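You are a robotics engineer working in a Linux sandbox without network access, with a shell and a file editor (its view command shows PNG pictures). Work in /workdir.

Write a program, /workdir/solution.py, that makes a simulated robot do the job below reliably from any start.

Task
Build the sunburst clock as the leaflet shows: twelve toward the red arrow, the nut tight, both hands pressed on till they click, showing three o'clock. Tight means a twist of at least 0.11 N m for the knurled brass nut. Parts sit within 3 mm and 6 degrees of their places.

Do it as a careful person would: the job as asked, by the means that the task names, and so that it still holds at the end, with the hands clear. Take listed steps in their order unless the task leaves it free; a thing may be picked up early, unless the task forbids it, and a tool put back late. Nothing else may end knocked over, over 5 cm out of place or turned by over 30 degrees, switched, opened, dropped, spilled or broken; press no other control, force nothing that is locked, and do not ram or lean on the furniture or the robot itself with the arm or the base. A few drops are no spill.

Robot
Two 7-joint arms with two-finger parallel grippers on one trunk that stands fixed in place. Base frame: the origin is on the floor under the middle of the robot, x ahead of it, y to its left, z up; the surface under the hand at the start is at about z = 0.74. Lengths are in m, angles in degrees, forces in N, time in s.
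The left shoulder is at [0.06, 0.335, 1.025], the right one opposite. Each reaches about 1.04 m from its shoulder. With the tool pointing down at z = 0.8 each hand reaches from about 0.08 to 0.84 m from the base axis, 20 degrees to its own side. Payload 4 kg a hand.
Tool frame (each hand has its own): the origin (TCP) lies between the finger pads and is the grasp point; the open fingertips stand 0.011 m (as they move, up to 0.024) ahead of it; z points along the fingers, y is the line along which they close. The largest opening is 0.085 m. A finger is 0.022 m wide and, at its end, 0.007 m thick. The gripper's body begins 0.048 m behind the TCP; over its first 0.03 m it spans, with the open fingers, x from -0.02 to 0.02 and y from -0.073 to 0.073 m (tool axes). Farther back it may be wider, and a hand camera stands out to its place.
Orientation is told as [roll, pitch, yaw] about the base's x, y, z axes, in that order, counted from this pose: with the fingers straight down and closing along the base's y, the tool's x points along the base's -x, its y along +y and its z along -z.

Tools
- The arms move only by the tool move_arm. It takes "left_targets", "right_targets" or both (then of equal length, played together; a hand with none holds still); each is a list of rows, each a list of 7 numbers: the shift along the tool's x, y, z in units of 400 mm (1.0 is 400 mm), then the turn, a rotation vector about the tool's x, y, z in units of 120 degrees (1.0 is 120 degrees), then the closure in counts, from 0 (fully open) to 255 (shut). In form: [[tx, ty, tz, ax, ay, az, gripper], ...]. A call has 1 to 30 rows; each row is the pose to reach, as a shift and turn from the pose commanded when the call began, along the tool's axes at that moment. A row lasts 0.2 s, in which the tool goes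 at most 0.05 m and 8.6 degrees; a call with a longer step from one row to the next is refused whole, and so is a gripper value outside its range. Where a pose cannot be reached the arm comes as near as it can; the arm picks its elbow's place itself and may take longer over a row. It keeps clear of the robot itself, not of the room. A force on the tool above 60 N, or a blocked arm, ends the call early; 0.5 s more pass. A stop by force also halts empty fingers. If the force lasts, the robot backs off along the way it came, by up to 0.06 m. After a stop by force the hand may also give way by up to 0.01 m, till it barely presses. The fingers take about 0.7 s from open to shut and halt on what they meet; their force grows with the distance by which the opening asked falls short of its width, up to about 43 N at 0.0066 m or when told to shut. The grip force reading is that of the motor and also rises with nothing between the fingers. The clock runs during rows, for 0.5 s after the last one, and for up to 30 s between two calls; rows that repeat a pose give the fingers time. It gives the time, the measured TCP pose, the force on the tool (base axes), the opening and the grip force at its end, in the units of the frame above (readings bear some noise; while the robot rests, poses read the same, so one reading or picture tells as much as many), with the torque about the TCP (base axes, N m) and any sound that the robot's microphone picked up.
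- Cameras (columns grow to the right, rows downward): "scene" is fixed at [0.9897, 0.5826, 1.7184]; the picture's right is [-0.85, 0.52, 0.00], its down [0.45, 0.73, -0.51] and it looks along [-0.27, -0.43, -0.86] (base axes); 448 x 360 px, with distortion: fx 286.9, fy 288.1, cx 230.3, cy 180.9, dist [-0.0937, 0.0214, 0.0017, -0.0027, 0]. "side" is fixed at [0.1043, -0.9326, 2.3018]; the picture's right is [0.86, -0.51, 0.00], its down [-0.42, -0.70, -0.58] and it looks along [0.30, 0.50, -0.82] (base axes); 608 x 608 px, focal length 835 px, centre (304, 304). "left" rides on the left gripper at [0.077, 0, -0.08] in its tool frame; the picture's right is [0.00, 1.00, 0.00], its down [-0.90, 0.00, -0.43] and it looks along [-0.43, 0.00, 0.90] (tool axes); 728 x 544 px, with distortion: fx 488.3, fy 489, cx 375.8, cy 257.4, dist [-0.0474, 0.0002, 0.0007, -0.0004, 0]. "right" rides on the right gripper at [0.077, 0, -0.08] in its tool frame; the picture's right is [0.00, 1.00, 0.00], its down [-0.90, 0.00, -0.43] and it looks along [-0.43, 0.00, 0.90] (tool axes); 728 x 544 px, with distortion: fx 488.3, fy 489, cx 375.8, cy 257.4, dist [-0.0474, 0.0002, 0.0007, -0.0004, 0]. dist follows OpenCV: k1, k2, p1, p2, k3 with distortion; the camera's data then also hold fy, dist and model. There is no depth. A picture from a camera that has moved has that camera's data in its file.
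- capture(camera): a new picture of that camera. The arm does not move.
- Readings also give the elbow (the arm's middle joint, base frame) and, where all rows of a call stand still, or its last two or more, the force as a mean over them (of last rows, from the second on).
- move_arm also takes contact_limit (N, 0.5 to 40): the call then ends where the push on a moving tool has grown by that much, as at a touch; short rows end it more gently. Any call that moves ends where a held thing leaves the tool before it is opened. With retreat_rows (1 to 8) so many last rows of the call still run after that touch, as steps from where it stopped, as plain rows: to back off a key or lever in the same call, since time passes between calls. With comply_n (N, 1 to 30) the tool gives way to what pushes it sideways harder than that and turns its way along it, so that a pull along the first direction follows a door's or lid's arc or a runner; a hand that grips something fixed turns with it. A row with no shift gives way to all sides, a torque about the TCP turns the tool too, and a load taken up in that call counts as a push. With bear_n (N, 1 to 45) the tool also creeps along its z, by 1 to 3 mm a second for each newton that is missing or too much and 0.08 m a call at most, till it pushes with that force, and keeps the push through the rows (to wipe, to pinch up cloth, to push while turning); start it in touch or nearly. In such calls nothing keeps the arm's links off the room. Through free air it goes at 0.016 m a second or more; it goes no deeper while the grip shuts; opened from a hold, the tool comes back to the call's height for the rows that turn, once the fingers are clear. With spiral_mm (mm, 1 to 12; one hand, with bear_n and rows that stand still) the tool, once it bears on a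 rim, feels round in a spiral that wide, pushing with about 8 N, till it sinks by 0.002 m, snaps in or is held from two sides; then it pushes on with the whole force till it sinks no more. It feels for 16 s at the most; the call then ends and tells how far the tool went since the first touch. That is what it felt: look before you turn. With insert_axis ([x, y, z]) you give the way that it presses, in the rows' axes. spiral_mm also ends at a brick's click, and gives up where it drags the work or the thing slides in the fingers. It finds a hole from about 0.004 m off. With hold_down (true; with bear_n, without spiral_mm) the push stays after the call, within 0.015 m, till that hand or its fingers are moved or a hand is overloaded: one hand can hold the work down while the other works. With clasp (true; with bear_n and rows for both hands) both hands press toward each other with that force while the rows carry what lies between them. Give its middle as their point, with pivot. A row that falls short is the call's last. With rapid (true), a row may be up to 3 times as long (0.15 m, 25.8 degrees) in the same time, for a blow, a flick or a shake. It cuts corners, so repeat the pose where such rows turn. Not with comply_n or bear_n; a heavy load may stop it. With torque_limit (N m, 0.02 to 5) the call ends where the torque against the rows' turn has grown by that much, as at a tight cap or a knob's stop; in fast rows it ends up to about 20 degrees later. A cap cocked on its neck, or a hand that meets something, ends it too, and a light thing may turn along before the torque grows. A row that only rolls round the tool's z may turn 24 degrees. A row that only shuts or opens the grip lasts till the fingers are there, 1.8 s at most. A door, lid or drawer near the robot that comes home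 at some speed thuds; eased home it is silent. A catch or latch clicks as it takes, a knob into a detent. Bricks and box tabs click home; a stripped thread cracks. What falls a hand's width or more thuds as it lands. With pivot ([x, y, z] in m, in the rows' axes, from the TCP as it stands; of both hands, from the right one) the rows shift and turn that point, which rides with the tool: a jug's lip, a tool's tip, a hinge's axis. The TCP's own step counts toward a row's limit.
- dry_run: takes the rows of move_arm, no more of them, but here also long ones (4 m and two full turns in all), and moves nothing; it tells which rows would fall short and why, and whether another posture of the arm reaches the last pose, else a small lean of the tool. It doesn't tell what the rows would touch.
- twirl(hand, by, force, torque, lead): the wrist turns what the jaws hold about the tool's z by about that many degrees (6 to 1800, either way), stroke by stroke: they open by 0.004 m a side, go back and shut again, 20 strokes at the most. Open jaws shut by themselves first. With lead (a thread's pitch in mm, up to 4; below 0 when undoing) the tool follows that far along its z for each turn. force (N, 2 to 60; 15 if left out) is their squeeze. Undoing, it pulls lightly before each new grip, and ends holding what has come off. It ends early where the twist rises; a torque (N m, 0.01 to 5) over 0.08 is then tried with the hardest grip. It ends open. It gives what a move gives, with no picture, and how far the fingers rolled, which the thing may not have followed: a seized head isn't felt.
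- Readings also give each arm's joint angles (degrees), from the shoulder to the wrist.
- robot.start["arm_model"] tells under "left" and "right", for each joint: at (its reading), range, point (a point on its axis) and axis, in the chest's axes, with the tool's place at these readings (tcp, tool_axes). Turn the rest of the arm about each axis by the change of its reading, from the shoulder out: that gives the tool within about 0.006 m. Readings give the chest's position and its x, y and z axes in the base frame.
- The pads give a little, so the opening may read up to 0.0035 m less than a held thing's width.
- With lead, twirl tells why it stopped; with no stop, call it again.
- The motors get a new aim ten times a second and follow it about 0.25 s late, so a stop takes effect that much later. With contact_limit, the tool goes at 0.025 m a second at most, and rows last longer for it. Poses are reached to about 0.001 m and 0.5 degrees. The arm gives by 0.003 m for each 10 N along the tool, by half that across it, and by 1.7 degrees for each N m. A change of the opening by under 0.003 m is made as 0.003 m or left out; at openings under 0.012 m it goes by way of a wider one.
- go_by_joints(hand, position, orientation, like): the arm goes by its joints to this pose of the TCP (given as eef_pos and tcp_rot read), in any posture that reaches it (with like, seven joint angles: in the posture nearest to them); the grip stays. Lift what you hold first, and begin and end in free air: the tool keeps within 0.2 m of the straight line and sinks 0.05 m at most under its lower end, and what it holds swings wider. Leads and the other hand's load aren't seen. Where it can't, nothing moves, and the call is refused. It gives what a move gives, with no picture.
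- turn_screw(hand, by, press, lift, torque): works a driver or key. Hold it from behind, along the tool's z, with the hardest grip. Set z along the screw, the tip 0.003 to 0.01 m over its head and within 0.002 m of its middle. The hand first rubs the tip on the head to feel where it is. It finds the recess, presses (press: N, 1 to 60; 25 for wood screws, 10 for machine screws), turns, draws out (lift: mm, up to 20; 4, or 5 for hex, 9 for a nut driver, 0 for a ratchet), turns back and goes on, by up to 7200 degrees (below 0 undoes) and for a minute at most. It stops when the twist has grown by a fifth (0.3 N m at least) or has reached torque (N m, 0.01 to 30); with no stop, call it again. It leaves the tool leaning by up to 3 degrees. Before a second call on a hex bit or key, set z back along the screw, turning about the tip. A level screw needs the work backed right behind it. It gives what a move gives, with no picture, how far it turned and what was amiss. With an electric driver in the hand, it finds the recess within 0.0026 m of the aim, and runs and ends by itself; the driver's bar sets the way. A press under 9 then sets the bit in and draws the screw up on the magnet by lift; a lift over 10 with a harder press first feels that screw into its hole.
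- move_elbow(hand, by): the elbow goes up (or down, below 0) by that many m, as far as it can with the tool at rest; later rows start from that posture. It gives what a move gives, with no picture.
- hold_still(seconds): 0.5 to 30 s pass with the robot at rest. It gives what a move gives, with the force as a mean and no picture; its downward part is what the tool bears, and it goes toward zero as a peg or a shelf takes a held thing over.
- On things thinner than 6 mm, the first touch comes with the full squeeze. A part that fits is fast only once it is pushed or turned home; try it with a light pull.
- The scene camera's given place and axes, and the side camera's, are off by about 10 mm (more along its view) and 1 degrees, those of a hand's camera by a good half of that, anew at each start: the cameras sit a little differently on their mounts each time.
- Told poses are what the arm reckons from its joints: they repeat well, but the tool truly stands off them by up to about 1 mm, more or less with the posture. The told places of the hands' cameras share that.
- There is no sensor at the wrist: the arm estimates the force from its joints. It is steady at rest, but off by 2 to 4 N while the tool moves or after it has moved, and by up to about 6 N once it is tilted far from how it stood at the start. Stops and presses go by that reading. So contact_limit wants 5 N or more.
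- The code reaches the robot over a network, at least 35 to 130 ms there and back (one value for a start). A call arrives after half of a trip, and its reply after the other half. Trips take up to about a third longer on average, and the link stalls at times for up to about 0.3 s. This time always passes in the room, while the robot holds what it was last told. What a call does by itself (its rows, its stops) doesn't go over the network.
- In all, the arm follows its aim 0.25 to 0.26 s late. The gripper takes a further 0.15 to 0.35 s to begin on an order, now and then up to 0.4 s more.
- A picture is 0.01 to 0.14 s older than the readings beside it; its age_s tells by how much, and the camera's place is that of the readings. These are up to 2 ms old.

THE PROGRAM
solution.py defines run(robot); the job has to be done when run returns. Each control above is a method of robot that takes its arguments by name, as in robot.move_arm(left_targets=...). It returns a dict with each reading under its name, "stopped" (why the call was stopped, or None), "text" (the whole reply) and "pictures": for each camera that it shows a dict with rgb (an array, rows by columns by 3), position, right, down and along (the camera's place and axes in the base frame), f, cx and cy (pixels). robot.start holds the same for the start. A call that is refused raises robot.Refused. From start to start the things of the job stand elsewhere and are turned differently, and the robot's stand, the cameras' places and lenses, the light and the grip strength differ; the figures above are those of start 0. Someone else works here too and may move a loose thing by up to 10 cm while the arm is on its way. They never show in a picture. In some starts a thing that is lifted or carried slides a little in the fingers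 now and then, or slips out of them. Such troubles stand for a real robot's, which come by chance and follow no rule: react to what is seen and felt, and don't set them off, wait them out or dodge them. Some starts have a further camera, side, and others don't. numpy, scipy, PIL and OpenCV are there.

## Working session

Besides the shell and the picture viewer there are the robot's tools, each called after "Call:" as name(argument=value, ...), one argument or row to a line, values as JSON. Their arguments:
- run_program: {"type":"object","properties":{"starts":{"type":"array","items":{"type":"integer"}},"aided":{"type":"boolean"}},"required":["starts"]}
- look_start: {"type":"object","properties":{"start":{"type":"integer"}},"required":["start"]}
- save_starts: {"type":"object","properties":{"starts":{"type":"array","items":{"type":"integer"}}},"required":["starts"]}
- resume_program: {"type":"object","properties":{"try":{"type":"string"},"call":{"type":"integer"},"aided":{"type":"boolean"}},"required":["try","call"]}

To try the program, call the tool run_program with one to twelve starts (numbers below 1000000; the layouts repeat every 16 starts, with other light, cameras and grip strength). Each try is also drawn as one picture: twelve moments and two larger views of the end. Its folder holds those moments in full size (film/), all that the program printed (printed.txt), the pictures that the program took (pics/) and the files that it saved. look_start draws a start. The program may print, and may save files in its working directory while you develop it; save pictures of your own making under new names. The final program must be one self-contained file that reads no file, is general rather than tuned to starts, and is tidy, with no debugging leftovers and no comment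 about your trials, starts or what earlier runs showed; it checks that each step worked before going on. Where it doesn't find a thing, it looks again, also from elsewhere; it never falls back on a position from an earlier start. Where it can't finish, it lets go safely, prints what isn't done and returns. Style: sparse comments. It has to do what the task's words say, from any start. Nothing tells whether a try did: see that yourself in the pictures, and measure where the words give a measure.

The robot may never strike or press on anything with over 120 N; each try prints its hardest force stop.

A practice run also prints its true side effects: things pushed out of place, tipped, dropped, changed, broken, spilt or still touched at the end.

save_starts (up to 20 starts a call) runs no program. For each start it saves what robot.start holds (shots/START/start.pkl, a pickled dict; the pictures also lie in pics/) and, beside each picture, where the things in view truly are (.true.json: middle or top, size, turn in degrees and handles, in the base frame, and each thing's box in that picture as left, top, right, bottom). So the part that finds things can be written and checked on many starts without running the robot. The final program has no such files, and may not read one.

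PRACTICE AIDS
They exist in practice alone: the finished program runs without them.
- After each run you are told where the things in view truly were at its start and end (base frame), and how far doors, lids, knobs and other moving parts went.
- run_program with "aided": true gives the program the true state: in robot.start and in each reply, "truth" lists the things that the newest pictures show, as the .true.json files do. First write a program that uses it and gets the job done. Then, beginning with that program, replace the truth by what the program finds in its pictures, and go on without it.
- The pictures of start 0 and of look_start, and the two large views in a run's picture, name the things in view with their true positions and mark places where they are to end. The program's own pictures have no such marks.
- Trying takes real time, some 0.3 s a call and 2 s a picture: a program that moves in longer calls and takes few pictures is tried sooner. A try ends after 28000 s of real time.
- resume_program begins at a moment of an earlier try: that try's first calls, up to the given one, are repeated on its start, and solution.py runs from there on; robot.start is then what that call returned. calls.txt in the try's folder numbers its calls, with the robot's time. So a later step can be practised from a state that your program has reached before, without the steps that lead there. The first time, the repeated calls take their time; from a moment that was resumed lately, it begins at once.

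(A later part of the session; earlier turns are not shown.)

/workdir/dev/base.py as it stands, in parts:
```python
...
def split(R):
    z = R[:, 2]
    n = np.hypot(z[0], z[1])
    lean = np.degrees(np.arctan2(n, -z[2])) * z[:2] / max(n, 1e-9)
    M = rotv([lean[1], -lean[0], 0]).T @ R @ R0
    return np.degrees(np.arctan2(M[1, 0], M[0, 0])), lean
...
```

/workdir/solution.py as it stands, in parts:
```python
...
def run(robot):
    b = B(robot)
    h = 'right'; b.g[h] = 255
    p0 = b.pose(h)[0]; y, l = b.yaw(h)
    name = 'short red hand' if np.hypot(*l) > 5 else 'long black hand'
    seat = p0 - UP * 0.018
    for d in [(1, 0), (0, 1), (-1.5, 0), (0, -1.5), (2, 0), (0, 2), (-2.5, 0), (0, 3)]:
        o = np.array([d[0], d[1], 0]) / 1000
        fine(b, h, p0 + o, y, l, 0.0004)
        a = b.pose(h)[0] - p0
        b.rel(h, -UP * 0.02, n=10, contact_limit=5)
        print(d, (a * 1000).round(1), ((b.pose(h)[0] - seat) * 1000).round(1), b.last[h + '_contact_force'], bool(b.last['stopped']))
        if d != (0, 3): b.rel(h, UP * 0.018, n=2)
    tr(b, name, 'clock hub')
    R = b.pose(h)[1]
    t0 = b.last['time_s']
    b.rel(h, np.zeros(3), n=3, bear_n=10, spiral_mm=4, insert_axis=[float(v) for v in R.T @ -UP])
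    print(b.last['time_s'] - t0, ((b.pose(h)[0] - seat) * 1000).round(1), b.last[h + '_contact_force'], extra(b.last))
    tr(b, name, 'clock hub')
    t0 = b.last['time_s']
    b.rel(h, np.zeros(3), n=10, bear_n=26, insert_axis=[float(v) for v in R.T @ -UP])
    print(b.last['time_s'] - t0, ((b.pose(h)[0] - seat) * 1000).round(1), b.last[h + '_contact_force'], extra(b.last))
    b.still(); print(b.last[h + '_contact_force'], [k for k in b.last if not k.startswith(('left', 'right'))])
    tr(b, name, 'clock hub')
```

```bash
cd /workdir
mkdir -p src && cat > src/a_geom.py <<'EOF'
"""Builds the sunburst clock. Lengths are in mm and angles in degrees; a pose is a 4x4 matrix."""
import cv2
import numpy as np
from numpy.linalg import inv, norm
from scipy.ndimage import gaussian_filter1d
from scipy.optimize import least_squares
from scipy.spatial.transform import Rotation


class Trouble(Exception):
    pass


# ---------------------------------------------------------------- geometry

DOWN = np.diag([1.0, -1.0, -1.0, 1.0])


def wrap(a):
    return (a + 180) % 360 - 180


def sin(a):
    return np.sin(np.radians(a))


def cos(a):
    return np.cos(np.radians(a))


def bearing(v):
    return np.degrees(np.arctan2(v[..., 1], v[..., 0]))


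def pose(x=0, y=0, z=0, yaw=0, roll=0, pitch=0):
    """One pose, or an array of them if the arguments are arrays."""
    args = np.stack(np.broadcast_arrays(x, y, z, yaw, roll, pitch), -1).astype(float)
    flat = args.reshape(-1, 6)
    T = np.tile(np.eye(4), (len(flat), 1, 1))
    T[:, :3, :3] = Rotation.from_euler('ZXY', flat[:, 3:], degrees=True).as_matrix()
    T[:, :3, 3] = flat[:, :3]
    return T.reshape(args.shape[:-1] + (4, 4))


def turned(vector, shift=(0, 0, 0)):
    T = np.eye(4)
    T[:3, :3] = Rotation.from_rotvec(vector, degrees=True).as_matrix()
    T[:3, 3] = shift
    return T


def rotvec(T):
    return Rotation.from_matrix(T[:3, :3]).as_rotvec(degrees=True)


def moved(T, shift):
    T = T.copy()
    T[..., :3, 3] += shift
    return T


def raised(T, dz):
    return moved(T, (0, 0, dz))


def place(T, points):
    return points @ np.swapaxes(T[..., :3, :3], -1, -2) + T[..., None, :3, 3]


def at(T):
    return T[..., :3, 3]


def yaw_of(T):
    return bearing(T[..., :3, 0])


def heading(T):
    """Where the camera side of a tool points, whatever the tool's lean."""
    return np.degrees(np.arctan2(T[..., 1, 0] + T[..., 0, 1], T[..., 0, 0] - T[..., 1, 1]))


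def tilt(T):
    return np.degrees(np.arccos(np.clip(np.abs(T[..., 2, 2]), 0, 1)))


def grid(*axes):
    return [a.ravel() for a in np.meshgrid(*axes, indexing='ij')]


def ring(r, z, n=60):
    a = np.arange(n) * 360 / n
    return np.stack([r * cos(a), r * sin(a), np.full(n, float(z))], -1)


def lathe(*profile):
    return np.vstack([ring(r, z) for r, z in profile])


def rod(*profile):
    return lathe(*profile)[:, [2, 0, 1]]


def box(x, y, z, step=1e9):
    axes = [np.linspace(a, b, int(np.ceil(abs(b - a) / step)) + 1) for a, b in (x, y, z)]
    return np.stack(grid(*axes), -1)


def kite(z, *outline):
    return np.array([(x, s * y, z) for x, y in outline for s in (1, -1)], float)


# ---------------------------------------------------------------- the kit

NAMES = {'long': 'long gold rays', 'short': 'short brown rays', 'dial': 'dial', 'bezel': 'bezel',
         'nut': 'nut', 'red': 'short red hand', 'black': 'long black hand', 'hub': 'hub'}
HUB_RADIUS, HUB_HEIGHT, HOLE_Z, HOLE_DEPTH, PIN_TOP = 70, 38, -10, 28.5, 38
HALF = {'long': 56.5, 'short': 40.5}
HOLES = {'long': (0, 90, 180, -90), 'short': (45, 135, -135, -45)}
SLOTS, REST_Z = (-78, -26, 26, 78), 17.5
SEAT = {'dial': 0, 'bezel': 0, 'nut': 13, 'red': 23, 'black': 31}
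LOOSE = {'dial': 0, 'bezel': 0, 'nut': 19, 'red': 24, 'black': 32}  # before screwing or pressing
POINTS_TO = {'dial': 0, 'red': -90, 'black': 0}
WIDTH = {'long': 10.6, 'short': 10.6, 'dial': 35, 'bezel': 13, 'nut': 24, 'red': 14.4, 'black': 14.4}
TIP_FLOOR = {'dial': 5.2, 'bezel': 4.5, 'nut': 1.6, 'red': 2.2, 'black': 2.2}


def ray_shape(half, stick, cap):
    return [(stick, rod((3.8, -half), (5.3, 2 - half), (5.3, half - 13))),
            (cap, rod((6.8, half - 13), (8, half - 11.5), (8, half - 2), (6, half)))]


def rest_shape(half, rails):
    return [('wood', box((-half, half), (-100, 100), (0, 5)))] + \
           [('wood', box((u - 3.5, u + 3.5), (-100, 100), (5, 12))) for u in rails] + \
           [(None, box((u - 3.5, u + 3.5), (y - 13, y + 13), (12, 18))) for u in rails for y in SLOTS]


# Convex pieces with their colours. A part's x is where its cap, blade, twelve or arrow points.
SHAPES = {
    'hub': [('wood', lathe((70, -20), (70, 0))),
            ('red', kite(0, (55, 7), (69.5, 0))),
            ('gold', lathe((3.85, 0), (3.85, 22))),
            ('white', lathe((2.75, 22), (2.75, 31))),
            (None, lathe((1.7, 31), (1.7, PIN_TOP)))],
    'long': ray_shape(HALF['long'], 'gold', 'white'),
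    'short': ray_shape(HALF['short'], 'brown', 'red'),
    'long rest': rest_shape(49, (-37.5, 37.5)),
    'short rest': rest_shape(33, (-22, 22)),
    'dial': [('white', lathe((56, 0), (56, 3))),
             ('red', kite(3, (45, 4.5), (55, 0))),
             ('gold', lathe((17.5, 3), (17.5, 13)))],
    'bezel': [('wood', lathe((69.5, 0), (69.5, 9), (66, 12)))],
    'nut': [('gold', lathe((12, 0), (12, 8)))],
    'red': [('red', lathe((7.2, 0), (7.2, 8))), ('red', kite(0.8, (6, 1.8), (24, 5.25), (34.5, 0)))],
    'black': [('dark', lathe((7.2, 0), (7.2, 8))), ('dark', kite(0.8, (6, 1.5), (35.5, 4), (50.5, 0)))],
}
ARC = np.vstack([ring(r, z, 24)[:2] for r in (57, 70) for z in (0, 12)])
SOLIDS = {kind: [points for _, points in pieces] for kind, pieces in SHAPES.items()}
SOLIDS['bezel'] = [place(pose(yaw=a), ARC) for a in range(0, 360, 15)]


class Thing:
    def __init__(self, kind, T):
        self.kind, self.T = kind, T

    def points(self):
        points = np.vstack(SOLIDS[self.kind])
        if self.kind in HALF:
            half = HALF[self.kind]
            points = np.vstack([points[::5], box((-half, half), (-3.7, 3.7), (-3.7, 3.7), 8)])
        return points


# ---------------------------------------------------------------- the gripper

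CAMERA = np.array([77.0, 0.0, -80.0])
OPEN = 85.2


def tip_z(opening):
    """How far the fingertips stand ahead of the TCP."""
    return np.sqrt(57 ** 2 - (opening / 2 - 6.3) ** 2) - 33


def gripper(opening, step=1e9):
    y, z = opening / 2, tip_z(opening)
    finger = [box((-11, 11), (y, y + 7.5), (z - 38, z), step),
              box((-12, 12), (y + 6, y + 14), (z - 40, z - 9), step),
              box((-14, 14), (y, y + 24), (z - 62, z - 38), 2 * step)]
    return finger + [points * (1, -1, 1) for points in finger]


BODY = np.vstack([box((-20, 20), (-73, 73), (-48, -48), 7), ring(44, -78, 40), box((40, 100), (-25, 25), (-62, -62), 7)])


def hand_points(*openings):
    return np.vstack([points for o in openings for points in gripper(o, 6)] + [BODY])


def grasps(kind):
    """Tool poses in the part's frame from which it can be gripped, with a cost for each."""
    reach = tip_z(WIDTH[kind])
    if kind in HALF:
        along = (2, 8, -4, 15) if kind == 'long' else (2, -1, 5, 9, 13)
        u, side, pitch, roll, past = grid(along, (0, 180), range(-10, 36, 5), range(-25, 26, 5), (6, 4))
        G = pose(u, 0, 0, side, roll, -pitch) @ DOWN @ pose(z=past - reach)
        return G, side / 30 + np.abs(u - 2) / 8 + (6 - past)
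    turn, pitch = grid(range(0, 360, 10), (0, 2, 4, 6, 9, 12, 15, 18, 22, 26, 30, 35, 40))
    if kind == 'bezel':
        turn, pitch, side = [np.tile(a, 2) for a in (turn, pitch)] + [np.repeat((90, -90), len(turn))]
        G = pose(yaw=turn) @ pose(63.2, 0, TIP_FLOOR[kind] + 11 * sin(pitch), side, 0, -pitch) @ DOWN @ pose(z=-reach)
        return G, np.where(pitch > 22, np.inf, pitch / 4)
    # A leaning finger grips near its lower corner.
    back = np.minimum(pitch / 3, 6)
    G = pose(0, 0, TIP_FLOOR[kind] + (11 - back) * sin(pitch), turn, 0, -pitch) @ DOWN @ pose(back, 0, -reach)
    return G, pitch / 8


GRASPS = {kind: grasps(kind) for kind in WIDTH}


class Relief:
    """Heights of what stands on the table, in cells of 1 mm."""
    CORNER, SIZE = np.array([300, -800]), (800, 1600)

    def __init__(self, things, table):
        solids = [place(t.T, points) for t in things for points in SOLIDS[t.kind]]
        self.z = np.full(self.SIZE, table, np.float32)
        for points in sorted(solids, key=lambda p: p[:, 2].max()):
            outline = cv2.convexHull(np.round(points[:, 1::-1] - self.CORNER[::-1]).astype(np.int32))
            cv2.fillConvexPoly(self.z, outline, float(points[:, 2].max()))
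        self.grown = {}

    def clearance(self, T, points, margin):
        """The least height of the points over everything within the margin, for each pose."""
        if margin not in self.grown:
            self.grown[margin] = cv2.dilate(self.z, cv2.getStructuringElement(cv2.MORPH_ELLIPSE, (2 * margin + 1,) * 2))
        P = place(T.astype(np.float32), points.astype(np.float32))
        i, j = [np.clip(P[..., k] - self.CORNER[k] + 0.5, 0, self.SIZE[k] - 1).astype(int) for k in (0, 1)]
        return (P[..., 2] - self.grown[margin][i, j]).min(-1)

    def crowding(self, T, points):
        """No cost with room to spare, an infinite one for a collision."""
        cost = np.where(self.clearance(T, points, 1) < 0.8, np.inf, 0)
        for margin, fine in ((2, 4), (4, 2), (7, 1)):
            free = np.isfinite(cost)
            cost[free] += fine * (self.clearance(T[free], points, margin) < 1.2)
        return cost
EOF
python3 - <<'EOF'
import json,glob
t=json.load(open('/workdir/shots/0/pics/000_side.true.json'))
t=t if isinstance(t,list) else t.get('things')
for x in t:
    if 'ray' in x['name'] and 'rest' not in x['name']: continue
    print(x)
EOF
```

```text
{'name': 'clock dial', 'centre': [0.871, 0.425, 0.747], 'size': [0.112, 0.112, 0.013], 'yaw': -131.0, 'tilt': 0, 'foot_top_z': [0.74, 0.753], 'box': [266, 141, 309, 173]}
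{'name': 'plaited bezel', 'centre': [0.796, -0.217, 0.746], 'size': [0.139, 0.139, 0.012], 'yaw': -55.0, 'tilt': 0, 'foot_top_z': [0.74, 0.752], 'box': [374, 321, 439, 378]}
{'name': 'knurled brass nut', 'centre': [0.507, 0.168, 0.744], 'size': [0.024, 0.024, 0.008], 'yaw': 114.0, 'tilt': 0, 'foot_top_z': [0.74, 0.748], 'box': [203, 278, 213, 288]}
{'name': 'short red hand', 'centre': [0.518, -0.319, 0.744], 'size': [0.042, 0.014, 0.008], 'yaw': -92.0, 'tilt': 0, 'foot_top_z': [0.74, 0.748], 'box': [317, 436, 329, 454]}
{'name': 'long black hand', 'centre': [0.575, -0.032, 0.744], 'size': [0.014, 0.058, 0.008], 'yaw': 21.0, 'tilt': 0, 'foot_top_z': [0.74, 0.748]}
{'name': 'ray rest', 'centre': [0.617, -0.355, 0.749], 'size': [0.2, 0.066, 0.018], 'yaw': -74.0, 'tilt': 0, 'foot_top_z': [0.74, 0.758], 'box': [327, 396, 422, 479]}
{'name': 'ray rest', 'centre': [0.715, 0.196, 0.749], 'size': [0.2, 0.098, 0.018], 'yaw': -84.0, 'tilt': 0, 'foot_top_z': [0.74, 0.758], 'box': [239, 204, 321, 259]}
{'name': 'clock hub', 'centre': [0.695, 0.0, 0.778], 'size': [0.14, 0.14, 0.076], 'yaw': -90.0, 'tilt': 0, 'foot_top_z': [0.74, 0.816], 'box': [306, 266, 347, 321]}
```

```bash
cd /workdir && cat > src/b_view.py <<'EOF'


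# ---------------------------------------------------------------- pictures

class View:
    """A hand camera's picture, with the tool's pose and opening at that moment."""

    def __init__(self, picture, tool, opening, mount):
        self.rgb = np.asarray(picture['rgb'], np.float32)
        self.focal = np.array([picture['f'], picture.get('fy', picture['f'])])
        self.centre = np.array([picture['cx'], picture['cy']])
        self.dist = np.array(picture.get('dist', np.zeros(5)), float)
        self.tool, self.opening = tool, opening
        self.told = np.eye(4)
        self.told[:3, :3] = Rotation.from_matrix(np.array([picture[k] for k in ('right', 'down', 'along')]).T).as_matrix()
        self.told[:3, 3] = place(tool, CAMERA[None])[0]
        self.mount(mount)

    def mount(self, error):
        self.T = self.told @ turned(error[3:], error[:3])

    def lens(self, q):
        x, y = q[..., 0], q[..., 1]
        r2 = np.minimum(x * x + y * y, 2)
        k1, k2, p1, p2, k3 = self.dist
        g = 1 + r2 * (k1 + r2 * (k2 + r2 * k3))
        return np.stack([x * g + 2 * p1 * x * y + p2 * (r2 + 2 * x * x),
                         y * g + 2 * p2 * x * y + p1 * (r2 + 2 * y * y)], -1)

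    def pixel(self, P):
        C = (P - at(self.T)) @ self.T[:3, :3]
        return self.lens(C[..., :2] / np.maximum(C[..., 2:], 1)) * self.focal + self.centre

    def scale(self, P):
        """Pixels to the millimetre at a point."""
        return self.focal[0] / max((P - at(self.T)) @ self.T[:3, 2], 1)
EOF
cat > dev/ov.py <<'EOF'
import sys,pickle
exec(open('src/a_geom.py').read()); exec(open('src/b_view.py').read())
def tool_of(st,h):
    r,p,y=st[h+'_tcp_rot']
    T=np.eye(4); T[:3,:3]=Rotation.from_euler('xyz',[r,p,y],degrees=True).as_matrix()@np.diag([-1.,1,-1]); T[:3,3]=np.array(st[h+'_eef_pos'])*1000
    return T
def from_truth(t):
    n=t['name']; c=np.array(t['centre'])*1000; a=t['yaw']+90
    if 'hub' in n: return Thing('hub',pose(*c,a))
    if 'rest' in n: return Thing('long rest' if t['size'][1]>0.08 else 'short rest',pose(c[0],c[1],c[2]-9,a))
    if 'ray' in n: return Thing(n.split()[0],pose(c[0],c[1],757.5 if abs(c[2]-758)<1 else c[2],a))
    if 'dial' in n: return Thing('dial',pose(c[0],c[1],t['foot_top_z'][0]*1000,a))
    if 'bezel' in n: return Thing('bezel',pose(c[0],c[1],c[2]-6,a))
    if 'nut' in n: return Thing('nut',pose(c[0],c[1],c[2]-4,a))
    if 'red' in n: return Thing('red',pose(c[0],c[1],c[2]-4,a-90)@pose(-13.7))
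    if 'black' in n: return Thing('black',pose(c[0],c[1],c[2]-4,a)@pose(-21.7))
def overlay(v,things,grip=True,sc=2):
    im=cv2.resize(np.clip(v.rgb,0,255).astype(np.uint8)[:,:,::-1],None,fx=sc,fy=sc,interpolation=cv2.INTER_CUBIC)
    def hull(P,col):
        uv=(v.pixel(P)+0.5)*sc-0.5
        if np.abs(uv).max()>1e4: return
        cv2.polylines(im,[(cv2.convexHull(uv.astype(np.float32))*16).astype(np.int32)],True,col,1,cv2.LINE_AA,4)
    for t in things:
        for c,P in SHAPES[t.kind]: hull(place(t.T,P),(0,255,0))
    if grip:
        for P in gripper(v.opening): hull(place(v.tool,P),(0,255,255))
    return im
EOF
python3 - <<'EOF'
exec(open('/workdir/dev/ov.py').read())
ba=pickle.load(open('/tmp/ba.pkl','rb')); print(ba)
S=pickle.load(open('runs/004_start0/shots.pkl','rb'))
print([(i,s[0],s[1]) for i,s in enumerate(S)])
EOF
```

```text
{('005_start0', 'left'): array([ 8.66336737e-02,  2.40344645e+00, -3.66255409e+00, -3.70996192e-01,
        6.19201999e-01,  3.63154127e-01,  6.94487584e+02,  8.46051973e-01,
        7.78174138e+02,  6.99999733e+01]), ('005_start0', 'right'): array([ 1.54945129e+00, -2.86524365e+00,  4.14665966e+00, -7.77719427e-02,
        8.77760219e-03, -1.59033545e-01,  6.93835532e+02, -8.13098650e-02,
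        7.78042838e+02,  7.00069140e+01]), ('005_start3', 'left'): array([ 2.99152455e+00,  3.91978013e+00,  1.74274080e+00, -2.19078422e-01,
       -1.69600728e-01, -7.08739503e-02,  6.94198625e+02, -9.85441445e-02,
        7.78063322e+02,  7.00054284e+01]), ('005_start3', 'right'): array([-1.04764294e+01,  4.80218383e-01, -1.38385038e+01, -7.28223579e-03,
        4.40682230e-01,  1.26014601e-01,  6.93905302e+02, -6.25388941e-01,
        7.78186689e+02,  7.00047963e+01])}
[(0, '', 'left'), (1, '', 'left'), (2, '', 'left'), (3, '', 'left'), (4, '', 'left'), (5, '', 'left'), (6, '', 'left'), (7, '', 'left'), (8, '', 'left'), (9, '', 'left'), (10, '', 'left'), (11, '', 'left'), (12, '', 'right'), (13, '', 'right'), (14, '', 'right'), (15, '', 'right'), (16, '', 'right'), (17, '', 'right'), (18, '', 'right'), (19, '', 'right'), (20, '', 'right'), (21, '', 'right'), (22, '', 'right'), (23, '', 'right')]
```

```bash
cd /workdir && cp /tmp/ba.pkl dev/ba.pkl && python3 - <<'EOF'
exec(open('/workdir/dev/ov.py').read())
ba=pickle.load(open('/tmp/ba.pkl','rb'))
ims=[]
def get(run,st,i,crop):
    S=pickle.load(open(f'runs/{run}/shots.pkl','rb'))
    _,h,r=S[i]
    v=View(r['pictures'][h],tool_of(r['state'],h),r['state'][h+'_opening']*1000,ba[('005_start%d'%st,h)][:6])
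    th=[t for t in map(from_truth,r['truth']) if t]
    im=overlay(v,th)
    x,y=crop
    ims.append(im[y:y+640,x:x+800])
get('004_start0',0,3,(350,200))
get('004_start0',0,10,(100,100))
get('004_start0',0,18,(200,200))
get('004_start0',0,23,(300,448))
get('015_start3',3,1,(450,448))
get('011_start3',3,1,(300,100))
cv2.imwrite('v/o1.png',np.vstack([np.hstack(ims[i:i+2]) for i in (0,2,4)]))
EOF
```

```text
(no output)
```

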